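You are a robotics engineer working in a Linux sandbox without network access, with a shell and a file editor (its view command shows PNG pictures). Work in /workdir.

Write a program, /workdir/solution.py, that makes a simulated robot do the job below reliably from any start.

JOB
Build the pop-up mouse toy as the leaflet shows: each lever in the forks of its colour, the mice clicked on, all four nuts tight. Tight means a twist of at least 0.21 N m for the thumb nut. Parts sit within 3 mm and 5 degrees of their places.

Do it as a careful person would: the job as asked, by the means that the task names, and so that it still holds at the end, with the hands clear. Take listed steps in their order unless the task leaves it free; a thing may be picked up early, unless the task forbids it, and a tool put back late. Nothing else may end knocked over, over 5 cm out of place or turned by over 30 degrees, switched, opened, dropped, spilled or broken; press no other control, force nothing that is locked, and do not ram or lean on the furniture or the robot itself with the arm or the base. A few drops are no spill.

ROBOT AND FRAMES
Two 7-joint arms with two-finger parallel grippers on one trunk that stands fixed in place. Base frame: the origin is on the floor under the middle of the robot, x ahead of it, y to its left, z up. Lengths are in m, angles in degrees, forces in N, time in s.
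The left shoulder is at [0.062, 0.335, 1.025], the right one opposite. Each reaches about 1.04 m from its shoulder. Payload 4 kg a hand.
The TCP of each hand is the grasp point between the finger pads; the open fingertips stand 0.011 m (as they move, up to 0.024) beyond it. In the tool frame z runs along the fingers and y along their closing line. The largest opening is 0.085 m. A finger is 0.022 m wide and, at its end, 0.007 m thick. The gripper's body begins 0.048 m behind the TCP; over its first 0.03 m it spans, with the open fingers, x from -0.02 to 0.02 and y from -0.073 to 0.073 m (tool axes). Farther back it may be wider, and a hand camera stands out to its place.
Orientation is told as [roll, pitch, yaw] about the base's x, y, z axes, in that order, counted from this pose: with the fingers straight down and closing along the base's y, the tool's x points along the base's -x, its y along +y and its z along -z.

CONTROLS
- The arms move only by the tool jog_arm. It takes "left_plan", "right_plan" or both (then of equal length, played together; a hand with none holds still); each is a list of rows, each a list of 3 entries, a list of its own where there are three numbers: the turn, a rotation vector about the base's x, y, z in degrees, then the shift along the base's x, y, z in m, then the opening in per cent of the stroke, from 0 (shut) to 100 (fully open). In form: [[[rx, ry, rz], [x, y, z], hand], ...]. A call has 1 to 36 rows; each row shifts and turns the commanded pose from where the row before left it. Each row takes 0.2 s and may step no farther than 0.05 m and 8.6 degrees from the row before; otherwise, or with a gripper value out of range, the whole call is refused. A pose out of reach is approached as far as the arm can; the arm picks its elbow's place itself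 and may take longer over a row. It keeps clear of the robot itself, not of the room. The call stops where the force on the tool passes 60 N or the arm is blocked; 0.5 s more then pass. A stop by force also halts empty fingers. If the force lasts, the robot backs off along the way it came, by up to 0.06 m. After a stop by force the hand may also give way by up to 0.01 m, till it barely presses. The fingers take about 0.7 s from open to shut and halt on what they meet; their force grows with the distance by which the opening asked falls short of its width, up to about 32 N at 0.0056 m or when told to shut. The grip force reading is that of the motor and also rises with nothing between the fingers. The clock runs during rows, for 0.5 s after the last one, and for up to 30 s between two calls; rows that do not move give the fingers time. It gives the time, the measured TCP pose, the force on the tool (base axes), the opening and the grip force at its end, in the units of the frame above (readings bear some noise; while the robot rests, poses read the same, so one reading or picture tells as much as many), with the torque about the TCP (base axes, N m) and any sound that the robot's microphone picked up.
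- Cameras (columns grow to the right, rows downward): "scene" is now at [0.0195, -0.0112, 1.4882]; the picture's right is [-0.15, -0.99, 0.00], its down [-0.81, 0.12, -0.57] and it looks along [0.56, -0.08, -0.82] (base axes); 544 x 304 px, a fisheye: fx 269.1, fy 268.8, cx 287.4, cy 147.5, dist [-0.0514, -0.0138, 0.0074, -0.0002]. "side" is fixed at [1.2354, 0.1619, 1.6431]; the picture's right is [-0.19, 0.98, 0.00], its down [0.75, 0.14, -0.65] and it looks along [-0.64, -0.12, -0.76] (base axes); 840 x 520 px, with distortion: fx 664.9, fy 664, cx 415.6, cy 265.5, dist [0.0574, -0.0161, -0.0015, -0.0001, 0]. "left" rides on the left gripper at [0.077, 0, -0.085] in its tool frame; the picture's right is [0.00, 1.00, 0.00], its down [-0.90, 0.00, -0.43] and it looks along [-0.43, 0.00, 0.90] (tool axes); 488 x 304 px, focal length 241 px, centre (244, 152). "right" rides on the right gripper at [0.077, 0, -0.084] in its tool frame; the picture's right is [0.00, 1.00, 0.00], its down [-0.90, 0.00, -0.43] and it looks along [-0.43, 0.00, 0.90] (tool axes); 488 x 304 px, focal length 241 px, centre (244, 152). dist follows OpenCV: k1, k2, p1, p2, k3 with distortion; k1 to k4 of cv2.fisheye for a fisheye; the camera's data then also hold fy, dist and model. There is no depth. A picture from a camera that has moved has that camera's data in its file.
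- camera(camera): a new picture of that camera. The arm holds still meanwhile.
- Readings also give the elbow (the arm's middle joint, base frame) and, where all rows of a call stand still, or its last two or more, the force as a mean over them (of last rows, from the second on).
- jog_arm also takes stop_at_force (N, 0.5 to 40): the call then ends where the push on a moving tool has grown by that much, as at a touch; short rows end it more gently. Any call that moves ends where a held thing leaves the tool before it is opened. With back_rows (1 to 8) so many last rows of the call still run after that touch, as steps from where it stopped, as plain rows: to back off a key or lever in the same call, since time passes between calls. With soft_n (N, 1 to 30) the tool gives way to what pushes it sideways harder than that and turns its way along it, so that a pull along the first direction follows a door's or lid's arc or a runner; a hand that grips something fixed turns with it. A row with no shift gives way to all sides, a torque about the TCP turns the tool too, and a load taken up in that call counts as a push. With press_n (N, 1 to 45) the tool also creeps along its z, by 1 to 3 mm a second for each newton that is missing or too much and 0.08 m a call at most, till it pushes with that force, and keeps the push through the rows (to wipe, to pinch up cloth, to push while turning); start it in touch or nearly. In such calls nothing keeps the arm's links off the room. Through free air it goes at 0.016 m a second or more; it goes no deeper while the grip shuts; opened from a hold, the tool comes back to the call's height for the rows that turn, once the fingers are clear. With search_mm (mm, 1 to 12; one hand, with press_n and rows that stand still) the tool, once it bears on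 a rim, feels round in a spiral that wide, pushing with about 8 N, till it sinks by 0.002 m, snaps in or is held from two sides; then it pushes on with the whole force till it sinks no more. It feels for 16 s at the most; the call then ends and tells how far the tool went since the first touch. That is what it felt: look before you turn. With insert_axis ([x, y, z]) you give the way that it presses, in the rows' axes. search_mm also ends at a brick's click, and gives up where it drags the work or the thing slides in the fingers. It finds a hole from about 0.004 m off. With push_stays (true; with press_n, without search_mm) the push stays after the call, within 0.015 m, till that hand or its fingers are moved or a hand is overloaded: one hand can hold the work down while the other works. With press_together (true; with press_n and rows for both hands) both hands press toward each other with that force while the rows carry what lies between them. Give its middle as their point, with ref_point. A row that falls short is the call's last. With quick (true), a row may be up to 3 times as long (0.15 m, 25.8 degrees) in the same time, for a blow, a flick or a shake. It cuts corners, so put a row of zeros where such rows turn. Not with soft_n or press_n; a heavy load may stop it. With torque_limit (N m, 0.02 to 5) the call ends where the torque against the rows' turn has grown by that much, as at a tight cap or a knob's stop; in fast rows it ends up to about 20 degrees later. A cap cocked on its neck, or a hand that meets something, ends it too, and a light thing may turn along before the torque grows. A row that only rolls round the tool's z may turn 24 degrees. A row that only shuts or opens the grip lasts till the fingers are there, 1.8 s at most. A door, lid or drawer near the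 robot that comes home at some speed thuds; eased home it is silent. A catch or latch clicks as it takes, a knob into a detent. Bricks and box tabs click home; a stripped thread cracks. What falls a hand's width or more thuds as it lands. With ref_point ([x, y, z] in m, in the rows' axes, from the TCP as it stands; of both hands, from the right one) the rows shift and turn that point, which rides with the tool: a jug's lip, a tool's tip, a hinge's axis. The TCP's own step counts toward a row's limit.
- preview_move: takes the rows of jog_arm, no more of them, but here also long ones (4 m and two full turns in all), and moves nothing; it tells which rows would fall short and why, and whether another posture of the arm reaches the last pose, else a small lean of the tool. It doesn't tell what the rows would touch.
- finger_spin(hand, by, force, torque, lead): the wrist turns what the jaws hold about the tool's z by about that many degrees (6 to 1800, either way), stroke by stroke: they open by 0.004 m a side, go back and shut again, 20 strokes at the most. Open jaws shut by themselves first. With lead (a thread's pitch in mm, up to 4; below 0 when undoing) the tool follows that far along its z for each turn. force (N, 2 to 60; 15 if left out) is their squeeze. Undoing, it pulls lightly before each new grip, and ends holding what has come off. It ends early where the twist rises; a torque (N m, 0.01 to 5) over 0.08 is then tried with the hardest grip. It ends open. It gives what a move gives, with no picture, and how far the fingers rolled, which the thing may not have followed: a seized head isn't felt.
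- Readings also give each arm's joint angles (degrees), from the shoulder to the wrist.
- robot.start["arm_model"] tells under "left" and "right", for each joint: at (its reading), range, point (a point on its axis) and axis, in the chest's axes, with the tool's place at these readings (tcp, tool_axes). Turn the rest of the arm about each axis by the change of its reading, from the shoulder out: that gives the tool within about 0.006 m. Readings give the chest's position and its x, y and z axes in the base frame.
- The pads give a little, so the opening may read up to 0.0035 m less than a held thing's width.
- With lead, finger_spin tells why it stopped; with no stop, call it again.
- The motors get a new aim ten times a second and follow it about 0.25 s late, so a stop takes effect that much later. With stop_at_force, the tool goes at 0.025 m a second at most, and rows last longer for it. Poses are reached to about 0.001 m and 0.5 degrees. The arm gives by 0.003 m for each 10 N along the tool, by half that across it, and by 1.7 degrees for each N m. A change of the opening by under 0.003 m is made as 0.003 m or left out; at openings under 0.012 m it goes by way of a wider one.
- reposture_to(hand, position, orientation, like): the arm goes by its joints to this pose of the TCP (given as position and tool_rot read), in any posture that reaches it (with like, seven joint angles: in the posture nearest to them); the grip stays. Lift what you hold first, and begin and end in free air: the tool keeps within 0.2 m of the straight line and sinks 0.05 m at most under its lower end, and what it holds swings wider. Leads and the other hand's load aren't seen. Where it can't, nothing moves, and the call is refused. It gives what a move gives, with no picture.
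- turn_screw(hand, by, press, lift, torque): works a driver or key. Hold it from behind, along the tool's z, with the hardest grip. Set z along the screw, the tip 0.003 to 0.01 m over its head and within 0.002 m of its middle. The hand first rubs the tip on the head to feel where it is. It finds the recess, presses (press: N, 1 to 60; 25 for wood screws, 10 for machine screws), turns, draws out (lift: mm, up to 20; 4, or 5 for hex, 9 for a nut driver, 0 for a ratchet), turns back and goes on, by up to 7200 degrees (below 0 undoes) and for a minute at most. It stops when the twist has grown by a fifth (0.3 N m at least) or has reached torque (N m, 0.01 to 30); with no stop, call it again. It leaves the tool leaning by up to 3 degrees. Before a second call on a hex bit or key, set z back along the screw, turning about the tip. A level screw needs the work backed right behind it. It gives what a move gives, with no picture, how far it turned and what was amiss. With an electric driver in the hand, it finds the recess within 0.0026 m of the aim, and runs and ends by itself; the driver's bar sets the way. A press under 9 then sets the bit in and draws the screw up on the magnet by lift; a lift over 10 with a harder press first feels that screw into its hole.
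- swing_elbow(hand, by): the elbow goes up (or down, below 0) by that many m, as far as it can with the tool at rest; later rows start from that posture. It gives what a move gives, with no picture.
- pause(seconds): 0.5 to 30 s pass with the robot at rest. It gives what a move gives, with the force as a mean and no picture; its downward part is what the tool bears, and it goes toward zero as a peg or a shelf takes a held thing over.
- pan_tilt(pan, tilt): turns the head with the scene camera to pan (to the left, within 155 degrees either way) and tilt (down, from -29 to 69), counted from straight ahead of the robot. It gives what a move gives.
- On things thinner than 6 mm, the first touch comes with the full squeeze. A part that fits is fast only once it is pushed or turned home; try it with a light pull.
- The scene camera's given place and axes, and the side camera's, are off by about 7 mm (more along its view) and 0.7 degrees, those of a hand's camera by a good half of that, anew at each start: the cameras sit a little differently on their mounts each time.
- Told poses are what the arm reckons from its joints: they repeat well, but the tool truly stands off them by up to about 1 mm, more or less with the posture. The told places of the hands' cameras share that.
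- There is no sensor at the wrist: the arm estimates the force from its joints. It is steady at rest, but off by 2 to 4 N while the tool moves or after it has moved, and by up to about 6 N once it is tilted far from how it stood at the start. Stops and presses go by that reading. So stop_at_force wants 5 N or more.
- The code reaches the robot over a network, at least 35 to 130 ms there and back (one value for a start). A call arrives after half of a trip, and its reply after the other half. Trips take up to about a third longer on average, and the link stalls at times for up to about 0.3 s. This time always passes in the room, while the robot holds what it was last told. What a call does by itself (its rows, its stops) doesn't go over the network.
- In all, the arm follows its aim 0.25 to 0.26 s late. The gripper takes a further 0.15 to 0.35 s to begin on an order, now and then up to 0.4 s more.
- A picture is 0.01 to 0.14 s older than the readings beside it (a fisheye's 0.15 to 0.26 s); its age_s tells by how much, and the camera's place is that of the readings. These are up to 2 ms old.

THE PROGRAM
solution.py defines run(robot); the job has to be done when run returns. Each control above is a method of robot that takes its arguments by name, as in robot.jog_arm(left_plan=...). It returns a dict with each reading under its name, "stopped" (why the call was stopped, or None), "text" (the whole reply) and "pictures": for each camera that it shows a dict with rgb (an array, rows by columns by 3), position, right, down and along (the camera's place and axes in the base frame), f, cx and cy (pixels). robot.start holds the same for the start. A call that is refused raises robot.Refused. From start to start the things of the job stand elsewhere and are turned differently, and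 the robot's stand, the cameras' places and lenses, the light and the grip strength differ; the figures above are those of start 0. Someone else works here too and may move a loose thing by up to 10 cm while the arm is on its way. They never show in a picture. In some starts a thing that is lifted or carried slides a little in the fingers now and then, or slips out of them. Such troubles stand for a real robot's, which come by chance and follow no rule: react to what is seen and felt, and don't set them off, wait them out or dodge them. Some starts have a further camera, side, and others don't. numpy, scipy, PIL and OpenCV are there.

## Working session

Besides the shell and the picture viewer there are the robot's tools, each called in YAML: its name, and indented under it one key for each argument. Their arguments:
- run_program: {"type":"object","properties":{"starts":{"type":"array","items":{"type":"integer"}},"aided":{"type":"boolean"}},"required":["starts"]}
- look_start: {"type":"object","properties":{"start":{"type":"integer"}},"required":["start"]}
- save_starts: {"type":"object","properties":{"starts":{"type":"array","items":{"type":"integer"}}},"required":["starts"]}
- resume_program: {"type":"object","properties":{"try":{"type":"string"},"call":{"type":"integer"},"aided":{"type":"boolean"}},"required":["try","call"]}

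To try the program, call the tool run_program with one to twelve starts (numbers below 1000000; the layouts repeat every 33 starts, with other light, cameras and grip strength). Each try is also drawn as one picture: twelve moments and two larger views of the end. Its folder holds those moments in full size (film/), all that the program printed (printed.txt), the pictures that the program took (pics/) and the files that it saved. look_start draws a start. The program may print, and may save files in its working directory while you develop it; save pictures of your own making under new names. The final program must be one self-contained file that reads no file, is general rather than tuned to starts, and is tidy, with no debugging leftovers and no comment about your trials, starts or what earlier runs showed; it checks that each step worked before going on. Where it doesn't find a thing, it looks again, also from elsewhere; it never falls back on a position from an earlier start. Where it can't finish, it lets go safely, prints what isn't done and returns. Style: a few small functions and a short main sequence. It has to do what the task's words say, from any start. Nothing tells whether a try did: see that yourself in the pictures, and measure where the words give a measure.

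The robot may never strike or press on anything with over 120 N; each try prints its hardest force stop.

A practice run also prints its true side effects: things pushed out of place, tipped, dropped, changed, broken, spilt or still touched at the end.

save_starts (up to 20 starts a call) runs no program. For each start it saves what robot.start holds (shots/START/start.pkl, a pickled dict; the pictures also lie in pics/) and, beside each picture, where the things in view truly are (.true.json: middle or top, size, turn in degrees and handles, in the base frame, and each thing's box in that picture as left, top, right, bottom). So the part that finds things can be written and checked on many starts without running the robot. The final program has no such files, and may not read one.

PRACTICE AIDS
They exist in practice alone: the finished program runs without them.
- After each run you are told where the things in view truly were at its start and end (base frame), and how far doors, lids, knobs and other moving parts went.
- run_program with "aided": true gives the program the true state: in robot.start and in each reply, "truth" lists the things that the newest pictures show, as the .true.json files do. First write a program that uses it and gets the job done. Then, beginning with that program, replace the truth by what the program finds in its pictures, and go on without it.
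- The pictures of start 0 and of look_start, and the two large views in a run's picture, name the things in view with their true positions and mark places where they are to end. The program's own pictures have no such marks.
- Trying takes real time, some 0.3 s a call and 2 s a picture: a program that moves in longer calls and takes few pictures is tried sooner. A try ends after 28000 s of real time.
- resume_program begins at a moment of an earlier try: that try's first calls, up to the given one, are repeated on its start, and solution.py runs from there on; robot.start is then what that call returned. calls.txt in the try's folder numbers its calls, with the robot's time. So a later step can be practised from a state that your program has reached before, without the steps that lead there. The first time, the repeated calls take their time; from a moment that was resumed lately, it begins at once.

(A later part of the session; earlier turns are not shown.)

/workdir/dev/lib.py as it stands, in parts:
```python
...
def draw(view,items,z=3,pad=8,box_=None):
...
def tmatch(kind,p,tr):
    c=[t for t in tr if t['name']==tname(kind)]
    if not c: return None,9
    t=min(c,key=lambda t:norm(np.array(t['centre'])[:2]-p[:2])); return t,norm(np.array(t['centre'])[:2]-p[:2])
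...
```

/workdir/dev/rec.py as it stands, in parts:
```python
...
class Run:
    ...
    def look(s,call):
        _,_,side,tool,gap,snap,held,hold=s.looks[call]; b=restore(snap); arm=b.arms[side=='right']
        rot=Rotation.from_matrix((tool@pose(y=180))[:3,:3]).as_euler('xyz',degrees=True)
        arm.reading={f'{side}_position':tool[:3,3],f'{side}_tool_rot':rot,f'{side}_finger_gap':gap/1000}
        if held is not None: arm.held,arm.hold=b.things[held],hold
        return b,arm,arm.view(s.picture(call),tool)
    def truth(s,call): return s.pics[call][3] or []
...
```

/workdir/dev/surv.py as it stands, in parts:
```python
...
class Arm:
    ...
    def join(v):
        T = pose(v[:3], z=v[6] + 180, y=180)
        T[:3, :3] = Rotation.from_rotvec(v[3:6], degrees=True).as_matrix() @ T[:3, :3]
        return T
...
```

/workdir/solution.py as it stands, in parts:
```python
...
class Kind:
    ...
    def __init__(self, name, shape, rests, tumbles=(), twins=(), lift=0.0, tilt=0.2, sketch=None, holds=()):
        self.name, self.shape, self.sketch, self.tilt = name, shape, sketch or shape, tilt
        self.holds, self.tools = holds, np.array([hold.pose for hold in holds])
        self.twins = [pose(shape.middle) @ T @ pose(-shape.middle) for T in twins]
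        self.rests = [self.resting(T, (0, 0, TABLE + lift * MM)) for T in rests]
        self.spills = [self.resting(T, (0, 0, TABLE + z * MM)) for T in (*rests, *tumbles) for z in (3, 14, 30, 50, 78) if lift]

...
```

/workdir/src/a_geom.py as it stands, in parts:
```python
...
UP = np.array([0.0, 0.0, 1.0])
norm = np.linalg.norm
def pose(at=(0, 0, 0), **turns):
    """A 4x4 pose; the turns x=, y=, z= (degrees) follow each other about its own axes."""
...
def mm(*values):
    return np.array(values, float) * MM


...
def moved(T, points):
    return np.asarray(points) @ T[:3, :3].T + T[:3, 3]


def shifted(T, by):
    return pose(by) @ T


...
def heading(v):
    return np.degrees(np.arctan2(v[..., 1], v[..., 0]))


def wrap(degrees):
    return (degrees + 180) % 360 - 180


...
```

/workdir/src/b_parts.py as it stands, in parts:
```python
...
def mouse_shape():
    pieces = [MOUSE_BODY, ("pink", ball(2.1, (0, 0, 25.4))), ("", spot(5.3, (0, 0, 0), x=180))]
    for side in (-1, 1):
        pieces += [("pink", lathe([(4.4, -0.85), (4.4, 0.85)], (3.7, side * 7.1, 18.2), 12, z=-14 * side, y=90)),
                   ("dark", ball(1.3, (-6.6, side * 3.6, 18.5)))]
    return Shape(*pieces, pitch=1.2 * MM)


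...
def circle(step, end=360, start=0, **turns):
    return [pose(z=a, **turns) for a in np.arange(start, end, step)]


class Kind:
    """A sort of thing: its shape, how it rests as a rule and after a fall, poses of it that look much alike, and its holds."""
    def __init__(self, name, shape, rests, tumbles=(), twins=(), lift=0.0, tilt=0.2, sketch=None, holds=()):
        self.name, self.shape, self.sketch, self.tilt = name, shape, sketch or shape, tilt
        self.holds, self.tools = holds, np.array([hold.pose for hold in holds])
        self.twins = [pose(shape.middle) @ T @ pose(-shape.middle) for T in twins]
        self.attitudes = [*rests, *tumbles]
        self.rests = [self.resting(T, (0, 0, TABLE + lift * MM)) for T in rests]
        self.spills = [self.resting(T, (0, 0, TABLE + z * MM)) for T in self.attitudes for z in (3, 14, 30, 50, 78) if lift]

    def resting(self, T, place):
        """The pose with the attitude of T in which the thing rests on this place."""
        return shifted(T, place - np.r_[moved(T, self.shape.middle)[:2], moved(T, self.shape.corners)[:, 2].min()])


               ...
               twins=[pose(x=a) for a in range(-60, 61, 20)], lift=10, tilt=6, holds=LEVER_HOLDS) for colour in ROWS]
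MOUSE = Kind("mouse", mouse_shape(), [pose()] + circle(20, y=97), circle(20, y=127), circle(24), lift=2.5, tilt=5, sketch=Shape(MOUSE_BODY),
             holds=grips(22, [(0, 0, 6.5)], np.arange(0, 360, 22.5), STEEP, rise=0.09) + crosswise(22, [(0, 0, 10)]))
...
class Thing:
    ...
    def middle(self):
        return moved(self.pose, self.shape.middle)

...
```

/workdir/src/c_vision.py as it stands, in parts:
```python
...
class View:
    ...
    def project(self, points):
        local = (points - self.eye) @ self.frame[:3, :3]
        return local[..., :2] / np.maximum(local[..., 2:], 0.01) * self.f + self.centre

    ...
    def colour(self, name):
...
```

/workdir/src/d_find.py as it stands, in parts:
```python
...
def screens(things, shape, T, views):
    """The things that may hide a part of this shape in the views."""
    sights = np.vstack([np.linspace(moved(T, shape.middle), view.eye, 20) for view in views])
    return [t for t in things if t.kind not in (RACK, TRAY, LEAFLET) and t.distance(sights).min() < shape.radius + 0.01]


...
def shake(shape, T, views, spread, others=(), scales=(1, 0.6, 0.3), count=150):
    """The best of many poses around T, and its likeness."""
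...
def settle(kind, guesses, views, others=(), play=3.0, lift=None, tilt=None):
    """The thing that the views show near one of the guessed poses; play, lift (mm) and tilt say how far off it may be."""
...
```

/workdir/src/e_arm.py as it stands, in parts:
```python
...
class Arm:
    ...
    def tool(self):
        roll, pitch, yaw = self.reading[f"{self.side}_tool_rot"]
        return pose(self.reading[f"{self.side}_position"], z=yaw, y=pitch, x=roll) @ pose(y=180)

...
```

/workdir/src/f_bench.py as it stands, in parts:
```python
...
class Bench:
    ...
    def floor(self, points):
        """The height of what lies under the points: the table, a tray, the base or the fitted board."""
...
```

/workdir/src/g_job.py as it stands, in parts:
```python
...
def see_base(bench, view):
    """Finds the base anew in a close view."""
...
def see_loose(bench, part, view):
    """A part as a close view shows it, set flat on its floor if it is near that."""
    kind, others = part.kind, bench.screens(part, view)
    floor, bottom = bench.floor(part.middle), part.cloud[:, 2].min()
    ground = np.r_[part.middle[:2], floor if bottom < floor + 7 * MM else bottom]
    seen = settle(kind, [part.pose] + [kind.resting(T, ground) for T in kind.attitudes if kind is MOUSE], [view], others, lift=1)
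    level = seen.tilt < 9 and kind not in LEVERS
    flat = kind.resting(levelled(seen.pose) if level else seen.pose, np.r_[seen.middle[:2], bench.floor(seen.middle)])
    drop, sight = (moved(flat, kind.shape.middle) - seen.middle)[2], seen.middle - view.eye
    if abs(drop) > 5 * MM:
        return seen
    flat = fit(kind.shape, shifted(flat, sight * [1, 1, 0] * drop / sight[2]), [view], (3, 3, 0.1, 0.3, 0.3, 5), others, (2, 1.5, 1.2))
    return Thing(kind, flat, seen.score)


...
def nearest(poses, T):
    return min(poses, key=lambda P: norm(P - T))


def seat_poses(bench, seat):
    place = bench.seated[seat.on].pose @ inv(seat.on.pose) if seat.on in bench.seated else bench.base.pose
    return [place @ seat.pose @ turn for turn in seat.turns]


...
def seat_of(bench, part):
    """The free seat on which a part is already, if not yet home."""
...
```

```bash
cd /workdir && cat dev/rec.py dev/r4.py dev/r2.py dev/lg.sh; ls runs/017_start137 runs/017_start137/pics | head -20; ls runs/*/rec.pkl
```

```text
from lib import *
import lib
KINDS={k.name:k for k in [BASE,*LEVERS,MOUSE,SPACER,BOARD,NUT,RACK,TRAY,LEAFLET]}
SEAT={s.name:s for s in SEATS}
class R: start=pickle.load(open('/workdir/shots/0/start.pkl','rb'))
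def rundir(r): return glob.glob(f'/workdir/runs/{r}')[0] if '_' in r else glob.glob(f'/workdir/runs/{int(r):03d}_*')[0]
def restore(st):
    b=Bench(R)
    for n,T,seat in st['things']:
        t=Thing(KINDS[n],T)
        if t.kind is LEAFLET: t.shape=LEAFLET_ROOM; b.leaflet.append(t)
        elif t.kind in(RACK,TRAY): b.trays.append(t)
        elif t.kind is BASE: b.base=t
        elif seat: b.seated[SEAT[seat]]=t
        else: b.loose.append(t)
    for a,(fix,gains,aim,opening,_) in zip(b.arms,st['arms']): a.fix,a.gains,a.aim,a.opening=fix,gains,aim,opening
    for t in b.seated.values(): t.fast=t.kind in(MOUSE,NUT)
    b.slide=st['slide']; b.clutter=cKDTree(np.zeros((1,3))); return b
class Run:
    def __init__(s,r):
        s.dir=rundir(r); s.rec,s.states=pickle.load(open(s.dir+'/rec.pkl','rb'))
        s.pics={e[1]:e for e in s.rec if e[0]=='pic'}; s.looks={e[1]:e for e in s.rec if e[0]=='look'}
    def picture(s,call):
        fs=sorted(glob.glob(f'{s.dir}/pics/*.png'),key=lambda f:int(os.path.basename(f).split('_')[0]))[-len(s.pics):]; f=fs[sorted(s.pics).index(call)]; return dict(s.pics[call][2],rgb=cv2.imread(f)[...,::-1].copy())
    def look(s,call):
        _,_,side,tool,gap,snap,held,hold=s.looks[call]; b=restore(snap); arm=b.arms[side=='right']
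        rot=Rotation.from_matrix((tool@pose(y=180))[:3,:3]).as_euler('xyz',degrees=True)
        arm.reading={f'{side}_position':tool[:3,3],f'{side}_tool_rot':rot,f'{side}_finger_gap':gap/1000}
        if held is not None: arm.held,arm.hold=b.things[held],hold
        return b,arm,arm.view(s.picture(call),tool)
    def truth(s,call): return s.pics[call][3] or []
def main():
    # rec.py out run call... : overlays of the things as believed before each look
    r=Run(sys.argv[2]); ims=[]
    for c in map(int,sys.argv[3:]):
        b,arm,v=r.look(c); z=float(os.environ.get('Z',1.3))
        I=cv2.resize(v.rgb[...,::-1].astype(np.uint8),None,fx=z,fy=z,interpolation=cv2.INTER_CUBIC)
        if not os.environ.get('RAW'):
          for t in b.things:
            if t.kind in(RACK,TRAY,LEAFLET): continue
            P,n=v.outline(t.shape,t.pose,b.screens(t,v)); q=v.project(P); way,w=v.nearest_edges(q,n,1.5) if len(q) else (np.zeros(0),np.zeros(0))
            for p,o in zip((q+.5)*z,(abs(way)<.8)&(w>.3)): cv2.circle(I,(int(p[0]),int(p[1])),0,(0,255,0) if o else (255,0,255),-1)
        cv2.putText(I,str(c),(3,14),0,.5,(0,0,255),1); ims.append(I)
    n=int(os.environ.get('C',2))
    while len(ims)%n and len(ims)>1: ims.append(np.zeros_like(ims[0]))
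    cv2.imwrite(sys.argv[1],np.vstack([np.hstack(ims[i:i+n]) for i in range(0,len(ims),n)]))
def sweep_views(r,end):
    """The 18 views of the survey that ended at or before call `end`."""
    calls=[c for c in sorted(r.pics) if c<=end and c not in r.looks][-18:]; V=[]
    vs=[e for e in r.rec if e[0]=='view']
    for c in calls:
        p=r.picture(c); e=[e for e in vs if e[1]>=c and np.allclose(e[7],p['position'])][0]
        V.append(View(p,e[5],e[6],e[3],round(e[4])))
    return V
def offline_survey(r,call,before=None):
    b=restore(r.states[before or call][0]); V=sweep_views(r,call)
    b.arms[0].sweep=lambda s:V; b.arms[1].sweep=lambda s:[]; b.use=lambda a:0
    b.survey(); return b,V
def alltruth(r,call):
    T={}
    for c in [c for c in sorted(r.pics) if c<=call][-18:]:
        for t in r.truth(c): T[t['name'],tuple(t['centre'])]=t
    return list(T.values())
def report(b,tr):
    o=[]
    for th in b.loose:
        t,d=tmatch(th.kind,th.middle,tr)
        o.append(f"{th.kind.name[:3]} {th.score:.2f}"+('?' if not t else (f" !{d*1000:.0f}mm" if d>.004 else '')+(f" !z{(th.middle[2]-t['centre'][2])*1000:.0f}" if abs(th.middle[2]-t['centre'][2])>.004 else '')+(f" !t{th.tilt:.0f}/{t['tilt']}" if abs(th.tilt-t['tilt'])>6 else f" t{th.tilt:.0f}"*int(th.tilt>10))))
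    return '; '.join(o)
if __name__=='__main__': main()
# dry run of the planner
from rec import *
import lib
def world(s):
    if '_' in s:
        r=Run(s); k=min(r.states); b=restore(r.states[k][0]); b.clutter=cKDTree(r.states[k][1] if len(r.states[k][1]) else np.zeros((1,3)))
    else:
        th,cl=pickle.load(open(f'/workdir/dev/world{s}.pkl','rb')); b=restore(dict(things=[(n,T,None) for n,T,_ in th],arms=[],slide=np.zeros(3))); b.clutter=cKDTree(cl)
    for a in b.arms: a.aim=a.home
    return b
def desc(T): return f"({T[0,3]:.2f},{T[1,3]:.2f} l{angle(T[:3,2],-UP):.0f})"
def f_approach(b,p,*w):
    t0=time.time(); m=b.plan(p,*w); ob=b.obstacles(p)
    rough=all(h.rough for h in p.kind.holds for a,_ in stances(p) if np.allclose(a@h.pose,m.pick,atol=1e-5))
    c=b.clearance(m.pick,m.width and m.width+6,ob)*1000
    if not m.width: OUT.append(f"SHOVE {p.kind.name} {desc(m.pick)} by {((m.put-m.pick)[:3,3]*1000).round()} tip z{(moved(m.pick,mm(0,0,24))[2]-TABLE)*1000:.0f} c{c:.0f} [{time.time()-t0:.0f}s]")
    elif rough or c<3 or os.environ.get('V'): OUT.append(f"{p.kind.name[:3]}{'*'*rough}{desc(m.pick)}c{c:.0f}")
    N[0]+=1; return m
def f_nudge(b,a,p,m): p.pose=m.target
def f_down(b,arm,target,T):
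    p=arm.held; real=T@inv(arm.hold); p.pose=target if tilt(target)<30 else p.kind.resting(real,np.r_[moved(real,p.shape.middle)[:2],b.floor(real[:3,3])]); arm.held=None
def f_draw(b):
    b.plan(b.base,[shifted(b.base.pose,b.slide)],direct=True); b.set_base(shifted(b.base.pose,b.slide)); OUT.append(f'DRAW{b.slide[0]:.3f}'); b.slide=np.zeros(3)
def f_inspect(b,arm,p,seat): p.pose=nearest(seat_poses(b,seat),LAST[0]); arm.held=None; return True
def f_line(b,arm,seat,target): LAST[0]=target
lib.approach,lib.nudge,lib.set_down,lib.draw_base,lib.inspect,lib.line_up=f_approach,f_nudge,f_down,f_draw,f_inspect,f_line
for n in('grip','lower','slide_home','click_home','screw_home'): setattr(lib,n,lambda *a:None)
LAST=[0]
for s in sys.argv[1:]:
    b=world(s); OUT=[]; N=[0]; t0=time.time()
    try: lib.assemble(b)
    except Mishap as e: OUT.append('FAIL '+str(e))
    print(s,N[0],f'{time.time()-t0:.0f}s',' '.join(OUT),flush=True)
from rec import *
r=Run(sys.argv[1]); call=int(sys.argv[2]); t0=time.time(); b,V=offline_survey(r,call,int(sys.argv[3]) if len(sys.argv)>3 else None)
print(f'{time.time()-t0:.0f}s',report(b,alltruth(r,call)))
pickle.dump(([(t.kind.name,t.pose,t.score) for t in b.things],b.clutter.data),open(f'/workdir/dev/worldx.pkl','wb'))
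for p in b.loose:
    if tumbled(p):
        print(six(p.pose),roll_of(p)); t0=time.time(); m=b.plan(p); print(m.arm.side,m.width,six(m.pick),six(m.put),six(m.target),time.time()-t0)
#!/bin/bash
# lg.sh RUN [from-pattern] : short log
f=$(ls -d /workdir/runs/$1* | head -1)/log.txt
sed -n "/${2:-==}/,\$p" $f | grep -v '^  File\|^    [a-z~^ ]*[(~^:]' | sed 's/left joints allow.*\]//; s/right joints allow.*\]//' | cut -c1-${W:-230}
runs/017_start137:
calls.txt
film
film.png
log.txt
pics
printed.txt
rec.pkl
solution.py

runs/017_start137/pics:
000_left.json
000_left.png
000_right.json
000_right.png
000_scene.json
000_scene.png
000_side.json
000_side.png
010_left.json
runs/009_start101/rec.pkl
runs/010_start101/rec.pkl
runs/011_start100/rec.pkl
runs/011_start101/rec.pkl
runs/011_start104/rec.pkl
runs/012_start104/rec.pkl
runs/013_start104/rec.pkl
runs/014_start101/rec.pkl
runs/015_start101/rec.pkl
runs/016_start132/rec.pkl
runs/016_start133/rec.pkl
runs/016_start134/rec.pkl
runs/016_start135/rec.pkl
runs/016_start136/rec.pkl
runs/016_start137/rec.pkl
runs/017_start132/rec.pkl
runs/017_start134/rec.pkl
runs/017_start137/rec.pkl
```

```bash
cd /workdir/dev && export OMP_NUM_THREADS=1 OPENBLAS_NUM_THREADS=1 && python - <<'E'
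import re
p='/workdir/src/b_parts.py'; s=open(p).read()
s=s.replace("moved(T, self.shape.corners)[:, 2].min()])","moved(T, self.sketch.corners)[:, 2].min()])")
open(p,'w').write(s)
E
cat > s3.py <<'E'
# per-family scores of loose mice in close looks
from rec import *
for run in sys.argv[1:]:
    r=Run(run)
    for c in sorted(r.looks):
        if r.looks[c][6] is not None: continue
        b,arm,v=r.look(c); tr=r.truth(c)
        part=min(b.loose,key=lambda p:norm(p.middle-moved(arm.tool,mm(0,0,20))+UP*.05),default=None)
        if part is None or part.kind is not MOUSE or norm((part.middle-arm.tool[:3,3])[:2])>.06 or seat_of(b,part): continue
        t,d=tmatch(MOUSE,part.middle,tr)
        if d>.025: continue
        others=b.screens(part,v); ground=np.r_[part.middle[:2],b.floor(part.middle)]
        o=[]
        for name,G in (('own',[part.pose]),('up',[pose()]),('lie',circle(20,y=97)),('127',circle(20,y=127))):
            s=settle(MOUSE,G if name=='own' else [MOUSE.resting(T,ground) for T in G],[v],others,lift=1)
            o.append(f"{name} {s.score:.2f} t{s.tilt:.0f} e{norm(s.middle-t['centre'])*1000:.0f}")
        print(run[-3:],c,f"true {t['tilt']} was {part.tilt:.0f} |",' | '.join(o),flush=True)
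E
(python s3.py 017_start137 017_start132 016_start133 016_start135 > /tmp/a.txt &  python s3.py 017_start134 016_start134 016_start136 011_start100 011_start104 > /tmp/b.txt; wait); cat /tmp/a.txt /tmp/b.txt
```

```text
137 125 true 90 was 87 | own 0.69 t88 e2 | up 0.49 t12 e7 | lie 0.71 t90 e1 | 127 0.58 t140 e2
137 135 true 103 was 80 | own 0.51 t85 e8 | up 0.48 t3 e11 | lie 0.70 t103 e2 | 127 0.65 t119 e16
137 146 true 0 was 0 | own 0.67 t1 e1 | up 0.67 t0 e1 | lie 0.53 t111 e3 | 127 0.64 t154 e5
137 171 true 0 was 1 | own 0.71 t0 e2 | up 0.71 t0 e1 | lie 0.49 t78 e8 | 127 0.59 t153 e5
137 210 true 103 was 99 | own 0.74 t103 e1 | up 0.51 t4 e14 | lie 0.75 t103 e1 | 127 0.65 t142 e5
137 221 true 0 was 0 | own 0.62 t0 e1 | up 0.62 t0 e1 | lie 0.54 t117 e5 | 127 0.66 t147 e3
137 258 true 103 was 101 | own 0.66 t100 e1 | up 0.48 t8 e4 | lie 0.66 t101 e2 | 127 0.66 t101 e1
137 268 true 0 was 0 | own 0.68 t4 e3 | up 0.64 t1 e1 | lie 0.51 t80 e5 | 127 0.66 t155 e7
137 270 true 0 was 4 | own 0.68 t0 e2 | up 0.68 t0 e2 | lie 0.49 t84 e4 | 127 0.56 t123 e11
132 147 true 103 was 87 | own 0.73 t103 e1 | up 0.46 t6 e10 | lie 0.73 t103 e1 | 127 0.66 t138 e11
132 158 true 0 was 0 | own 0.77 t1 e2 | up 0.77 t1 e2 | lie 0.59 t87 e6 | 127 0.69 t140 e8
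132 160 true 0 was 0 | own 0.68 t1 e1 | up 0.63 t3 e2 | lie 0.55 t102 e7 | 127 0.69 t153 e8
132 190 true 0 was 1 | own 0.71 t0 e2 | up 0.71 t0 e2 | lie 0.51 t119 e4 | 127 0.61 t136 e6
132 216 true 103 was 101 | own 0.74 t105 e1 | up 0.49 t7 e12 | lie 0.74 t104 e1 | 127 0.63 t126 e16
132 273 true 0 was 2 | own 0.74 t0 e1 | up 0.74 t0 e1 | lie 0.53 t74 e6 | 127 0.63 t150 e9
132 449 true 103 was 98 | own 0.71 t104 e1 | up 0.48 t8 e9 | lie 0.74 t102 e1 | 127 0.73 t103 e1
132 500 true 85 was 83 | own 0.71 t85 e2 | up 0.40 t5 e6 | lie 0.67 t115 e11 | 127 0.67 t139 e7
132 511 true 0 was 0 | own 0.74 t1 e3 | up 0.74 t1 e2 | lie 0.66 t116 e10 | 127 0.66 t128 e7
133 46 true 90 was 88 | own 0.69 t85 e2 | up 0.49 t12 e5 | lie 0.69 t85 e2 | 127 0.69 t88 e1
133 224 true 103 was 100 | own 0.60 t100 e1 | up 0.50 t5 e7 | lie 0.60 t100 e1 | 127 0.56 t125 e8
133 274 true 85 was 81 | own 0.67 t86 e2 | up 0.43 t5 e8 | lie 0.67 t86 e2 | 127 0.62 t140 e7
133 285 true 0 was 0 | own 0.65 t2 e1 | up 0.65 t1 e2 | lie 0.46 t82 e3 | 127 0.53 t162 e6
133 296 true 0 was 0 | own 0.68 t1 e2 | up 0.68 t1 e1 | lie 0.60 t117 e7 | 127 0.68 t145 e8
133 314 true 1 was 1 | own 0.57 t7 e6 | up 0.27 t8 e39 | lie 0.55 t98 e41 | 127 0.55 t124 e43
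135 121 true 103 was 100 | own 0.66 t100 e1 | up 0.50 t24 e6 | lie 0.66 t101 e2 | 127 0.66 t101 e2
135 131 true 0 was 0 | own 0.73 t0 e3 | up 0.73 t0 e2 | lie 0.61 t120 e6 | 127 0.63 t149 e4
135 133 true 0 was 0 | own 0.78 t2 e1 | up 0.78 t2 e1 | lie 0.62 t113 e8 | 127 0.73 t138 e9
135 151 true 103 was 83 | own 0.76 t104 e2 | up 0.53 t23 e7 | lie 0.76 t104 e2 | 127 0.60 t135 e8
135 162 true 0 was 0 | own 0.67 t1 e2 | up 0.67 t1 e2 | lie 0.59 t109 e9 | 127 0.64 t141 e8
135 194 true 0 was 2 | own 0.77 t1 e1 | up 0.77 t1 e1 | lie 0.54 t132 e5 | 127 0.64 t149 e5
135 213 true 103 was 101 | own 0.74 t101 e1 | up 0.48 t18 e3 | lie 0.74 t101 e1 | 127 0.68 t101 e1
135 263 true 126 was 123 | own 0.69 t125 e1 | up 0.48 t7 e7 | lie 0.61 t100 e2 | 127 0.70 t125 e1
135 266 true 126 was 125 | own 0.76 t125 e5 | up 0.49 t6 e5 | lie 0.56 t94 e7 | 127 0.76 t125 e4
135 316 true 97 was 93 | own 0.68 t92 e2 | up 0.52 t15 e5 | lie 0.68 t92 e3 | 127 0.61 t123 e5
135 366 true 103 was 101 | own 0.67 t101 e2 | up 0.45 t20 e6 | lie 0.67 t101 e3 | 127 0.58 t132 e11
135 416 true 85 was 84 | own 0.72 t84 e1 | up 0.50 t11 e7 | lie 0.72 t84 e2 | 127 0.67 t144 e4
135 466 true 103 was 102 | own 0.61 t97 e1 | up 0.44 t7 e8 | lie 0.63 t102 e6 | 127 0.63 t120 e9
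135 512 true 103 was 102 | own 0.64 t102 e7 | up 0.40 t9 e10 | lie 0.61 t100 e4 | 127 0.62 t119 e10
134 116 true 103 was 106 | own 0.71 t103 e3 | up 0.43 t5 e10 | lie 0.71 t103 e2 | 127 0.58 t138 e3
134 118 true 103 was 103 | own 0.68 t104 e2 | up 0.40 t10 e7 | lie 0.69 t104 e2 | 127 0.60 t146 e9
134 120 true 103 was 104 | own 0.71 t103 e2 | up 0.41 t8 e9 | lie 0.72 t103 e1 | 127 0.60 t136 e3
134 122 true 103 was 103 | own 0.68 t106 e2 | up 0.41 t3 e8 | lie 0.69 t106 e2 | 127 0.60 t131 e12
134 168 true 103 was 96 | own 0.72 t102 e3 | up 0.44 t4 e10 | lie 0.73 t103 e2 | 127 0.61 t151 e3
134 223 true 0 was 1 | own 0.69 t1 e1 | up 0.69 t1 e2 | lie 0.54 t109 e7 | 127 0.58 t132 e5
134 346 true 103 was 92 | own 0.73 t103 e0 | up 0.51 t15 e5 | lie 0.73 t105 e0 | 127 0.58 t125 e11
134 348 true 103 was 105 | own 0.70 t103 e1 | up 0.47 t3 e18 | lie 0.70 t103 e1 | 127 0.61 t124 e9
134 400 true 127 was 125 | own 0.68 t125 e3 | up 0.46 t2 e9 | lie 0.52 t93 e4 | 127 0.67 t124 e2
134 451 true 90 was 92 | own 0.75 t91 e2 | up 0.42 t6 e7 | lie 0.73 t90 e1 | 127 0.66 t134 e8
134 502 true 127 was 121 | own 0.69 t125 e2 | up 0.53 t10 e9 | lie 0.60 t109 e2 | 127 0.70 t125 e2
134 512 true 127 was 0 | own 0.44 t4 e7 | up 0.48 t19 e6 | lie 0.50 t95 e7 | 127 0.54 t133 e9
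134 515 true 127 was 95 | own 0.49 t85 e6 | up 0.50 t23 e7 | lie 0.59 t95 e3 | 127 0.68 t125 e1
134 517 true 127 was 95 | own 0.47 t106 e5 | up 0.48 t28 e5 | lie 0.58 t101 e3 | 127 0.71 t126 e2
134 520 true 127 was 101 | own 0.74 t113 e1 | up 0.47 t6 e7 | lie 0.74 t112 e1 | 127 0.73 t113 e1
134 566 true 127 was 123 | own 0.73 t126 e2 | up 0.46 t14 e9 | lie 0.74 t120 e2 | 127 0.74 t122 e3
134 576 true 126 was 80 | own 0.58 t105 e3 | up 0.50 t10 e9 | lie 0.79 t125 e3 | 127 0.79 t127 e3
134 587 true 85 was 0 | own 0.45 t24 e9 | up 0.47 t12 e8 | lie 0.54 t90 e5 | 127 0.59 t123 e12
134 589 true 85 was 90 | own 0.54 t86 e12 | up 0.43 t7 e5 | lie 0.67 t86 e1 | 127 0.54 t126 e12
134 599 true 0 was 0 | own 0.74 t0 e1 | up 0.74 t0 e1 | lie 0.58 t97 e7 | 127 0.63 t147 e3
134 637 true 103 was 108 | own 0.74 t101 e1 | up 0.47 t8 e4 | lie 0.74 t105 e5 | 127 0.63 t145 e7
134 639 true 103 was 105 | own 0.67 t103 e1 | up 0.42 t9 e9 | lie 0.67 t104 e1 | 127 0.54 t121 e11
134 650 true 0 was 0 | own 0.75 t1 e2 | up 0.74 t1 e2 | lie 0.61 t121 e6 | 127 0.65 t131 e4
134 710 true 103 was 101 | own 0.64 t98 e1 | up 0.49 t4 e7 | lie 0.65 t102 e1 | 127 0.65 t104 e1
134 720 true 103 was 80 | own 0.54 t79 e5 | up 0.46 t13 e11 | lie 0.71 t103 e1 | 127 0.63 t123 e12
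134 731 true 0 was 0 | own 0.76 t2 e1 | up 0.77 t2 e2 | lie 0.58 t103 e9 | 127 0.67 t141 e5
136 121 true 0 was 2 | own 0.68 t2 e3 | up 0.68 t1 e2 | lie 0.49 t92 e1 | 127 0.61 t146 e6
136 151 true 103 was 100 | own 0.65 t101 e2 | up 0.45 t5 e8 | lie 0.65 t101 e1 | 127 0.62 t136 e13
136 161 true 103 was 80 | own 0.55 t79 e5 | up 0.48 t11 e11 | lie 0.74 t103 e0 | 127 0.64 t125 e12
136 164 true 103 was 107 | own 0.44 t109 e6 | up 0.46 t14 e5 | lie 0.53 t99 e5 | 127 0.66 t101 e1
136 167 true 103 was 99 | own 0.51 t112 e12 | up 0.48 t8 e14 | lie 0.73 t101 e2 | 127 0.64 t109 e2
136 169 true 103 was 101 | own 0.73 t103 e1 | up 0.44 t10 e6 | lie 0.73 t103 e1 | 127 0.64 t133 e6
136 180 true 0 was 0 | own 0.72 t1 e1 | up 0.72 t1 e1 | lie 0.53 t78 e6 | 127 0.60 t151 e9
136 182 true 0 was 0 | own 0.71 t4 e3 | up 0.71 t4 e3 | lie 0.57 t109 e6 | 127 0.65 t156 e8
136 213 true 103 was 101 | own 0.73 t105 e1 | up 0.50 t1 e11 | lie 0.74 t106 e2 | 127 0.59 t144 e5
136 223 true 0 was 0 | own 0.68 t1 e2 | up 0.67 t1 e2 | lie 0.46 t90 e1 | 127 0.57 t133 e6
136 247 true 4 was 1 | own 0.73 t6 e5 | up 0.22 t13 e38 | lie 0.61 t87 e43 | 127 0.43 t121 e43
136 260 true 103 was 100 | own 0.65 t100 e2 | up 0.46 t15 e6 | lie 0.65 t100 e3 | 127 0.58 t128 e4
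136 311 true 85 was 82 | own 0.73 t83 e3 | up 0.53 t20 e3 | lie 0.73 t82 e1 | 127 0.63 t133 e4
136 322 true 103 was 80 | own 0.64 t93 e5 | up 0.48 t34 e4 | lie 0.63 t91 e2 | 127 0.64 t126 e4
136 333 true 0 was 0 | own 0.69 t1 e2 | up 0.68 t1 e2 | lie 0.50 t122 e6 | 127 0.59 t143 e6
136 336 true 0 was 0 | own 0.63 t0 e3 | up 0.63 t0 e2 | lie 0.48 t103 e8 | 127 0.60 t137 e9
136 361 true 3 was 3 | own 0.61 t4 e8 | up 0.41 t5 e39 | lie 0.62 t96 e41 | 127 0.55 t122 e46
136 404 true 1 was 1 | own 0.72 t1 e4 | up 0.26 t5 e36 | lie 0.46 t95 e42 | 127 0.48 t115 e43
136 461 true 0 was 0 | own 0.58 t9 e25 | up 0.52 t6 e24 | lie 0.53 t107 e29 | 127 0.60 t153 e29
136 653 true 0 was 2 | own 0.68 t1 e2 | up 0.60 t7 e23 | lie 0.49 t92 e28 | 127 0.57 t144 e30
136 678 true 89 was 1 | own 0.44 t15 e14 | up 0.45 t13 e23 | lie 0.56 t112 e27 | 127 0.61 t132 e27
100 160 true 90 was 88 | own 0.55 t70 e8 | up 0.46 t3 e7 | lie 0.68 t91 e17 | 127 0.60 t135 e10
100 163 true 90 was 117 | own 0.51 t96 e10 | up 0.47 t14 e2 | lie 0.69 t105 e1 | 127 0.63 t125 e6
100 166 true 90 was 105 | own 0.65 t91 e18 | up 0.41 t6 e13 | lie 0.68 t117 e7 | 127 0.68 t121 e6
100 216 true 103 was 102 | own 0.66 t103 e20 | up 0.45 t3 e7 | lie 0.60 t116 e8 | 127 0.54 t142 e8
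100 219 true 103 was 117 | own 0.21 t120 e8 | up 0.51 t13 e5 | lie 0.75 t99 e2 | 127 0.71 t109 e1
100 222 true 103 was 99 | own 0.50 t84 e7 | up 0.45 t5 e11 | lie 0.60 t117 e8 | 127 0.60 t119 e7
100 225 true 103 was 117 | own 0.46 t100 e12 | up 0.52 t16 e4 | lie 0.72 t99 e2 | 127 0.71 t125 e5
100 271 true 103 was 102 | own 0.67 t104 e20 | up 0.44 t8 e9 | lie 0.59 t97 e9 | 127 0.58 t121 e7
100 274 true 103 was 95 | own 0.45 t70 e12 | up 0.49 t3 e6 | lie 0.73 t99 e2 | 127 0.67 t124 e4
100 277 true 103 was 99 | own 0.68 t104 e20 | up 0.45 t1 e7 | lie 0.60 t118 e9 | 127 0.56 t130 e9
100 280 true 103 was 118 | own 0.52 t94 e10 | up 0.50 t15 e5 | lie 0.67 t98 e2 | 127 0.65 t129 e7
100 326 true 103 was 103 | own 0.62 t104 e20 | up 0.44 t3 e8 | lie 0.61 t116 e9 | 127 0.62 t118 e7
100 329 true 103 was 116 | own 0.52 t94 e10 | up 0.50 t14 e6 | lie 0.72 t99 e2 | 127 0.65 t129 e8
100 332 true 103 was 99 | own 0.52 t103 e11 | up 0.44 t8 e13 | lie 0.60 t97 e9 | 127 0.57 t128 e7
100 335 true 103 was 118 | own 0.55 t97 e8 | up 0.52 t19 e4 | lie 0.75 t100 e2 | 127 0.70 t109 e0
104 121 true 90 was 88 | own 0.67 t89 e2 | up 0.46 t14 e7 | lie 0.68 t89 e2 | 127 0.59 t135 e9
104 131 true 103 was 80 | own 0.54 t87 e4 | up 0.51 t4 e11 | lie 0.76 t104 e1 | 127 0.68 t118 e9
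104 142 true 0 was 0 | own 0.74 t0 e1 | up 0.74 t0 e1 | lie 0.53 t100 e9 | 127 0.67 t155 e7
104 157 true 0 was 1 | own 0.70 t2 e3 | up 0.25 t17 e40 | lie 0.57 t107 e42 | 127 0.47 t128 e42
104 160 true 0 was 1 | own 0.74 t1 e2 | up 0.74 t1 e2 | lie 0.51 t82 e8 | 127 0.64 t154 e7
104 175 true 0 was 1 | own 0.65 t6 e25 | up 0.40 t13 e39 | lie 0.56 t99 e40 | 127 0.54 t130 e41
104 177 true 103 was 98 | own 0.75 t103 e1 | up 0.50 t29 e8 | lie 0.75 t103 e1 | 127 0.68 t143 e5
104 188 true 0 was 0 | own 0.66 t0 e1 | up 0.66 t0 e1 | lie 0.55 t113 e9 | 127 0.63 t129 e7
104 203 true 0 was 1 | own 0.64 t6 e9 | up 0.22 t17 e42 | lie 0.56 t84 e43 | 127 0.54 t130 e46
104 206 true 103 was 101 | own 0.64 t100 e1 | up 0.49 t6 e4 | lie 0.64 t100 e1 | 127 0.63 t100 e2
104 216 true 0 was 0 | own 0.69 t2 e2 | up 0.69 t2 e2 | lie 0.61 t96 e5 | 127 0.71 t130 e10
104 218 true 0 was 0 | own 0.71 t3 e3 | up 0.71 t4 e3 | lie 0.48 t92 e5 | 127 0.66 t157 e7
104 233 true 7 was 2 | own 0.67 t8 e12 | up 0.27 t7 e41 | lie 0.56 t98 e42 | 127 0.48 t111 e43
```

```bash
cd /workdir/dev && export OMP_NUM_THREADS=1 OPENBLAS_NUM_THREADS=1 && python - <<'E'
p='/workdir/src/b_parts.py'; s=open(p).read()
s=s.replace("""        self.attitudes = [*rests, *tumbles]
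""","")
s=s.replace("for T in self.attitudes for z in","for T in (*rests, *tumbles) for z in")
s=s.replace("""MOUSE = Kind("mouse", mouse_shape(), [pose()] + circle(20, y=97), circle(20, y=127), circle(24),""","""STANDING, ON_FLANK, ON_NOSE = [pose()], circle(20, y=97), circle(20, y=127)
MOUSE = Kind("mouse", mouse_shape(), STANDING + ON_FLANK, ON_NOSE, circle(24),""")
open(p,'w').write(s)
p='/workdir/src/g_job.py'; s=open(p).read()
s=s.replace("""    seen = settle(kind, [part.pose] + [kind.resting(T, ground) for T in kind.attitudes if kind is MOUSE], [view], others, lift=1)
""","""    guesses = [[part.pose]] + [[kind.resting(T, ground) for T in turns] for turns in (STANDING, ON_FLANK, ON_NOSE) if kind is MOUSE]
    seen = max((settle(kind, poses, [view], others, lift=1) for poses in guesses), key=lambda thing: thing.score - thing.tilt / 1800)
""")
open(p,'w').write(s)
E
cat > s4.py <<'E'
# scores of fitted mice
from rec import *
for run in sys.argv[1:]:
    r=Run(run)
    for c in sorted(r.looks):
        if r.looks[c][6] is not None: continue
        b,arm,v=r.look(c); tr=r.truth(c)
        part=min(b.loose,key=lambda p:norm(p.middle-moved(arm.tool,mm(0,0,20))+UP*.05),default=None)
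        if part is None or part.kind is not MOUSE or norm((part.middle-arm.tool[:3,3])[:2])>.06: continue
        seat=seat_of(b,part)
        if not seat: continue
        t,d=tmatch(MOUSE,part.middle,tr)
        if d>.025: continue
        try: see_base(b,v)
        except Mishap: continue
        home=nearest(seat_poses(b,seat),part.pose); others=b.screens(part,v); o=[]
        for name,G,kw in (('snug',[home],dict(play=.8,lift=.05,tilt=.3)),('snug1.5',[home],dict(play=1,lift=.3,tilt=1.5)),('proud',[shifted(home,UP*k*seat.entry) for k in(0,.5,1)],dict(play=1.2,lift=1.5,tilt=1))):
            s=settle(MOUSE,G,[v],others,**kw)
            o.append(f"{name} {s.score:.2f} t{s.tilt:.0f} e{((s.middle-t['centre'])*1000).round()} y{wrap(heading(s.pose[:3,0])-90-t['yaw']):.1f}")
        print(run[-3:],c,f"true t{t['tilt']} off{((t['centre']-moved(home,MOUSE.shape.middle))*1000).round()} y{wrap(t['yaw']+90-heading(home[:3,0])):.0f}|",' | '.join(o),flush=True)
E
(python s4.py 017_start137 017_start132 016_start133 016_start135 015_start101 > /tmp/a.txt &  python s4.py 017_start134 016_start134 016_start136 013_start104 011_start104 011_start101 > /tmp/b.txt; wait); cat /tmp/a.txt /tmp/b.txt
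```

```text
137 168 true t1 off[-0.  1.  0.] y1| snug 0.62 t0 e[ 0. -1. -0.] y-0.1 | snug1.5 0.61 t0 e[ 0. -1. -0.] y-0.1 | proud 0.63 t1 e[ 0. -0.  2.] y-0.1
137 195 true t2 off[0. 1. 0.] y-5| snug 0.68 t1 e[-1. -1. -0.] y-1.1 | snug1.5 0.69 t2 e[-1. -1. -0.] y-0.6 | proud 0.69 t2 e[-1. -1. -1.] y-0.7
137 198 true t2 off[ 1.  1. -0.] y-5| snug 0.57 t1 e[-1.  0.  0.] y0.0 | snug1.5 0.57 t3 e[-1.  0.  1.] y-0.7 | proud 0.58 t3 e[-0. -0.  2.] y-0.2
137 207 true t1 off[ 0.  1. -0.] y0| snug 0.57 t0 e[-1. -0.  0.] y0.2 | snug1.5 0.57 t1 e[-1. -0. -0.] y0.1 | proud 0.57 t0 e[-0. -0.  2.] y0.2
137 244 true t3 off[1. 1. 0.] y-5| snug 0.57 t0 e[-1. -0. -0.] y122.1 | snug1.5 0.58 t2 e[-1. -0. -0.] y0.4 | proud 0.57 t2 e[-1. -0.  0.] y1.3
137 246 true t3 off[1. 1. 0.] y-5| snug 0.55 t0 e[-1. -0. -0.] y125.2 | snug1.5 0.56 t3 e[-1. -0. -0.] y-1.5 | proud 0.56 t1 e[-1. -0.  1.] y125.1
137 255 true t1 off[1. 1. 0.] y-2| snug 0.59 t1 e[-1. -1. -0.] y-0.3 | snug1.5 0.59 t1 e[-1. -1. -0.] y-0.4 | proud 0.59 t1 e[-1. -1.  1.] y-0.1
137 295 true t0 off[ 0.  0. -1.] y-0| snug 0.70 t0 e[-0. -0.  1.] y0.5 | snug1.5 0.71 t1 e[-0. -0.  1.] y-0.0 | proud 0.71 t1 e[ 0. -0.  3.] y0.1
132 187 true t0 off[ 1. -0. -0.] y-0| snug 0.72 t1 e[-1. -0.  0.] y0.0 | snug1.5 0.73 t1 e[-1. -0.  0.] y-0.1 | proud 0.73 t1 e[-1. -0.  0.] y0.0
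132 213 true t0 off[1. 1. 1.] y-0| snug 0.67 t0 e[-0. -1. -1.] y-0.2 | snug1.5 0.67 t1 e[-0. -1. -1.] y-0.2 | proud 0.67 t1 e[-0. -0. -0.] y-0.1
132 301 true t1 off[0. 1. 1.] y7| snug 0.73 t1 e[-0.  0. -1.] y-0.8 | snug1.5 0.73 t1 e[-1. -0. -1.] y-0.7 | proud 0.73 t1 e[-1. -0. -1.] y-0.8
132 303 true t1 off[0. 1. 1.] y7| snug 0.70 t1 e[-1.  0. -1.] y-0.5 | snug1.5 0.70 t0 e[-1.  0. -1.] y-0.7 | proud 0.69 t1 e[-0.  0.  1.] y-0.6
132 312 true t1 off[ 0. -1.  1.] y1| snug 0.68 t0 e[-1.  0. -1.] y0.3 | snug1.5 0.69 t1 e[-1.  0. -0.] y0.4 | proud 0.68 t1 e[-0.  0.  1.] y0.5
132 538 true t0 off[ 1. -0. -0.] y-1| snug 0.69 t1 e[-1.  0.  0.] y0.8 | snug1.5 0.69 t1 e[-1.  0.  1.] y0.7 | proud 0.69 t1 e[-0. -0.  2.] y0.8
133 316 true t1 off[ 0. -0.  1.] y-30| snug 0.62 t0 e[-0.  0. -1.] y0.7 | snug1.5 0.62 t0 e[-0. -0. -1.] y0.6 | proud 0.62 t0 e[-0. -0. -1.] y0.6
135 149 true t0 off[-0. -1.  1.] y-0| snug 0.75 t0 e[ 0.  1. -0.] y0.0 | snug1.5 0.75 t0 e[0. 1. 0.] y0.1 | proud 0.75 t1 e[0. 1. 1.] y0.1
135 180 true t0 off[2. 1. 1.] y-6| snug 0.70 t1 e[-1. -0. -1.] y-0.0 | snug1.5 0.69 t1 e[-1. -0. -1.] y0.0 | proud 0.67 t2 e[-1. -2. -4.] y4.7
135 182 true t0 off[2. 1. 1.] y-6| snug 0.67 t1 e[-1. -0. -1.] y-0.3 | snug1.5 0.67 t1 e[-1. -0. -1.] y-0.0 | proud 0.68 t1 e[-1.  1.  2.] y-0.1
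135 191 true t1 off[1. 1. 0.] y-0| snug 0.69 t1 e[-0. -1. -0.] y-0.2 | snug1.5 0.67 t1 e[-0. -1. -1.] y-0.6 | proud 0.69 t1 e[-0. -1. -1.] y-0.6
135 211 true t0 off[-0. -1.  1.] y-3| snug 0.74 t0 e[-0. -0. -1.] y-0.0 | snug1.5 0.74 t1 e[ 0. -0.  0.] y-0.0 | proud 0.74 t1 e[ 0. -0.  0.] y-0.1
101 148 true t0 off[-0. -0.  6.] y8| snug 0.63 t0 e[-3. -1. -5.] y0.2 | snug1.5 0.65 t3 e[-2. -1. -5.] y-2.1 | proud 0.65 t2 e[-1. -0. -2.] y-0.4
101 155 true t1 off[-0. -1.  2.] y8| snug 0.64 t0 e[-0.  0. -2.] y0.4 | snug1.5 0.63 t1 e[-0.  0. -2.] y0.2 | proud 0.63 t1 e[-0.  0. -2.] y0.3
101 157 true t1 off[-0. -1.  1.] y8| snug 0.65 t0 e[-0.  0. -1.] y0.6 | snug1.5 0.66 t1 e[-0.  0. -2.] y0.6 | proud 0.65 t1 e[-0.  0. -2.] y0.6
101 166 true t1 off[ 0. -1.  2.] y-0| snug 0.66 t0 e[-1. -0. -2.] y-1.3 | snug1.5 0.65 t1 e[-1. -0. -2.] y-1.9 | proud 0.65 t1 e[-0. -0. -1.] y-1.8
134 243 true t1 off[-1.  1.  1.] y5| snug 0.61 t0 e[-0. -1. -1.] y-0.7 | snug1.5 0.62 t1 e[-0. -1. -1.] y-0.7 | proud 0.62 t0 e[-1. -1. -2.] y-0.8
134 245 true t1 off[-1.  1.  1.] y5| snug 0.65 t0 e[-0. -1. -1.] y-0.9 | snug1.5 0.65 t1 e[-0. -1. -1.] y-0.9 | proud 0.65 t1 e[-0. -1. -0.] y-0.7
134 254 true t1 off[0. 1. 1.] y0| snug 0.63 t0 e[-1. -1. -1.] y-0.6 | snug1.5 0.62 t1 e[-1. -1. -1.] y-1.1 | proud 0.62 t1 e[-0. -1.  0.] y-0.8
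134 624 true t0 off[-1. -1.  1.] y-5| snug 0.69 t0 e[ 1.  1. -1.] y0.4 | snug1.5 0.69 t0 e[ 1.  1. -1.] y0.3 | proud 0.70 t0 e[0. 1. 0.] y0.4
134 626 true t0 off[-0. -1.  1.] y-5| snug 0.70 t0 e[-0.  1. -1.] y1.2 | snug1.5 0.71 t1 e[-0.  1. -1.] y0.9 | proud 0.71 t1 e[-0.  1. -1.] y0.9
134 635 true t0 off[-0. -1.  1.] y-3| snug 0.70 t1 e[ 0.  1. -1.] y0.7 | snug1.5 0.69 t0 e[ 0.  1. -1.] y0.6 | proud 0.69 t0 e[0. 0. 0.] y0.5
134 696 true t0 off[ 0. -0.  0.] y-4| snug 0.69 t1 e[-0.  1. -0.] y0.1 | snug1.5 0.69 t1 e[-0.  1. -0.] y-0.1 | proud 0.70 t1 e[0. 1. 1.] y-0.1
134 698 true t0 off[ 1. -0.  0.] y-4| snug 0.69 t1 e[-1.  1. -0.] y-0.4 | snug1.5 0.70 t1 e[-1.  1.  0.] y-0.5 | proud 0.69 t1 e[-0.  1.  1.] y-0.2
134 707 true t1 off[-1. -1.  1.] y1| snug 0.68 t1 e[ 0.  2. -1.] y-0.2 | snug1.5 0.68 t1 e[ 1.  2. -1.] y-0.2 | proud 0.68 t1 e[1. 1. 1.] y-0.3
134 753 true t0 off[ 0. -1.  1.] y2| snug 0.72 t0 e[-1.  0. -1.] y-1.0 | snug1.5 0.72 t0 e[-1.  0. -1.] y-0.9 | proud 0.72 t1 e[-0.  1. -0.] y-1.0
136 138 true t4 off[2. 0. 1.] y-7| snug 0.62 t1 e[-3. -1. -1.] y-4.5 | snug1.5 0.65 t4 e[-3. -1. -1.] y-2.0 | proud 0.64 t4 e[-2. -1.  0.] y-2.4
136 140 true t4 off[2. 0. 0.] y-7| snug 0.63 t1 e[-3. -1. -0.] y-3.8 | snug1.5 0.66 t4 e[-2. -1.  0.] y-0.6 | proud 0.66 t4 e[-2. -1.  1.] y-1.0
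136 149 true t1 off[1. 0. 1.] y0| snug 0.69 t0 e[-2. -1. -1.] y-0.8 | snug1.5 0.69 t2 e[-2. -1. -0.] y-1.5 | proud 0.69 t1 e[-2. -1. -0.] y-1.5
136 199 true t4 off[1. 1. 1.] y-7| snug 0.65 t0 e[-1. -0. -2.] y1.8 | snug1.5 0.69 t3 e[-1. -0. -2.] y0.9 | proud 0.69 t3 e[-1.  0. -1.] y0.8
136 202 true t4 off[2. 2. 0.] y-6| snug 0.70 t1 e[-3. -1. -0.] y1.0 | snug1.5 0.71 t2 e[-3. -1. -0.] y0.4 | proud 0.71 t2 e[-2. -1.  1.] y0.6
136 211 true t3 off[1. 4. 0.] y-0| snug 0.72 t0 e[-2. -2. -0.] y0.3 | snug1.5 0.73 t1 e[-2. -2. -1.] y-0.1 | proud 0.72 t2 e[-1. -1.  1.] y-0.2
136 249 true t4 off[2. 1. 0.] y1| snug 0.63 t2 e[-3. -1. -0.] y-2.8 | snug1.5 0.68 t4 e[-3. -1. -0.] y-0.6 | proud 0.68 t4 e[-2. -1.  1.] y-0.9
136 258 true t1 off[ 2. -0.  0.] y2| snug 0.69 t1 e[-3. -1. -0.] y-1.6 | snug1.5 0.69 t2 e[-3. -1. -0.] y-3.6 | proud 0.69 t2 e[-3. -1.  0.] y-3.6
136 364 true t3 off[2. 0. 1.] y-2| snug 0.71 t1 e[-3. -1. -1.] y-1.8 | snug1.5 0.72 t2 e[-2. -0. -1.] y-0.6 | proud 0.71 t2 e[-2. -0.  0.] y-0.8
136 383 true t0 off[ 2.  0. -0.] y5| snug 0.74 t1 e[-2. -1.  0.] y-1.0 | snug1.5 0.75 t1 e[-2. -1.  1.] y-0.7 | proud 0.75 t1 e[-1. -1.  1.] y-0.7
136 385 true t0 off[ 2.  0. -0.] y5| snug 0.75 t1 e[-2. -1.  0.] y-0.9 | snug1.5 0.74 t1 e[-2. -1.  1.] y-0.7 | proud 0.74 t1 e[-2. -1.  1.] y-0.7
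136 450 true t1 off[-0. -4. -0.] y6| snug 0.58 t1 e[-1.  1.  0.] y-0.7 | snug1.5 0.57 t1 e[-1.  1.  0.] y-0.8 | proud 0.58 t1 e[-0.  1.  1.] y-0.6
```

```bash
cd /workdir/dev && export OMP_NUM_THREADS=1 OPENBLAS_NUM_THREADS=1 && cat > s5.py <<'E'
from rec import *
r=Run('017_start137'); ims=[]
for c in (244,246,198,168):
    b,arm,v=r.look(c)
    part=min(b.loose,key=lambda p:norm(p.middle-moved(arm.tool,mm(0,0,20))+UP*.05))
    seat=seat_of(b,part); see_base(b,v); home=nearest(seat_poses(b,seat),part.pose); others=b.screens(part,v)
    q=v.project(moved(home,MOUSE.shape.middle)).astype(int); bx=(q[0]-30,q[1]-30,q[0]+30,q[1]+30)
    raw=cv2.resize(v.rgb[bx[1]:bx[3],bx[0]:bx[2],::-1].astype(np.uint8),None,fx=5,fy=5,interpolation=cv2.INTER_CUBIC)
    pk=cv2.resize((np.dstack([v.colour('dark'),v.colour('grey')*.4,v.colour('pink')])[bx[1]:bx[3],bx[0]:bx[2]]*255).astype(np.uint8),None,fx=5,fy=5)
    s=settle(MOUSE,[home],[v],others,play=.8,lift=.05,tilt=.3)
    ims.append(np.hstack([raw,pk,draw(v,[(MOUSE.shape,s.pose)],5,box_=bx)]))
    print(c,[round(shake(MOUSE.shape,home@pose(z=a),[v],np.array([1,1,.5,1.5,1.5,4]),others)[0],2) for a in range(0,360,15)])
cv2.imwrite('/tmp/o.png',np.vstack(ims))
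E
python s5.py
```

```text
244 [np.float64(0.59), np.float64(0.51), np.float64(0.44), np.float64(0.47), np.float64(0.49), np.float64(0.48), np.float64(0.51), np.float64(0.55), np.float64(0.59), np.float64(0.56), np.float64(0.52), np.float64(0.47), np.float64(0.48), np.float64(0.49), np.float64(0.52), np.float64(0.55), np.float64(0.55), np.float64(0.55), np.float64(0.55), np.float64(0.51), np.float64(0.51), np.float64(0.48), np.float64(0.49), np.float64(0.57)]
246 [np.float64(0.57), np.float64(0.52), np.float64(0.41), np.float64(0.44), np.float64(0.47), np.float64(0.48), np.float64(0.49), np.float64(0.54), np.float64(0.57), np.float64(0.57), np.float64(0.46), np.float64(0.47), np.float64(0.44), np.float64(0.46), np.float64(0.5), np.float64(0.53), np.float64(0.54), np.float64(0.53), np.float64(0.52), np.float64(0.46), np.float64(0.46), np.float64(0.43), np.float64(0.44), np.float64(0.54)]
198 [np.float64(0.58), np.float64(0.56), np.float64(0.44), np.float64(0.44), np.float64(0.44), np.float64(0.49), np.float64(0.47), np.float64(0.51), np.float64(0.5), np.float64(0.48), np.float64(0.49), np.float64(0.42), np.float64(0.43), np.float64(0.47), np.float64(0.5), np.float64(0.51), np.float64(0.51), np.float64(0.52), np.float64(0.48), np.float64(0.43), np.float64(0.46), np.float64(0.47), np.float64(0.5), np.float64(0.56)]
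168 [np.float64(0.62), np.float64(0.63), np.float64(0.49), np.float64(0.49), np.float64(0.48), np.float64(0.47), np.float64(0.47), np.float64(0.49), np.float64(0.54), np.float64(0.53), np.float64(0.5), np.float64(0.49), np.float64(0.5), np.float64(0.53), np.float64(0.54), np.float64(0.55), np.float64(0.53), np.float64(0.45), np.float64(0.45), np.float64(0.46), np.float64(0.48), np.float64(0.51), np.float64(0.5), np.float64(0.62)]
```

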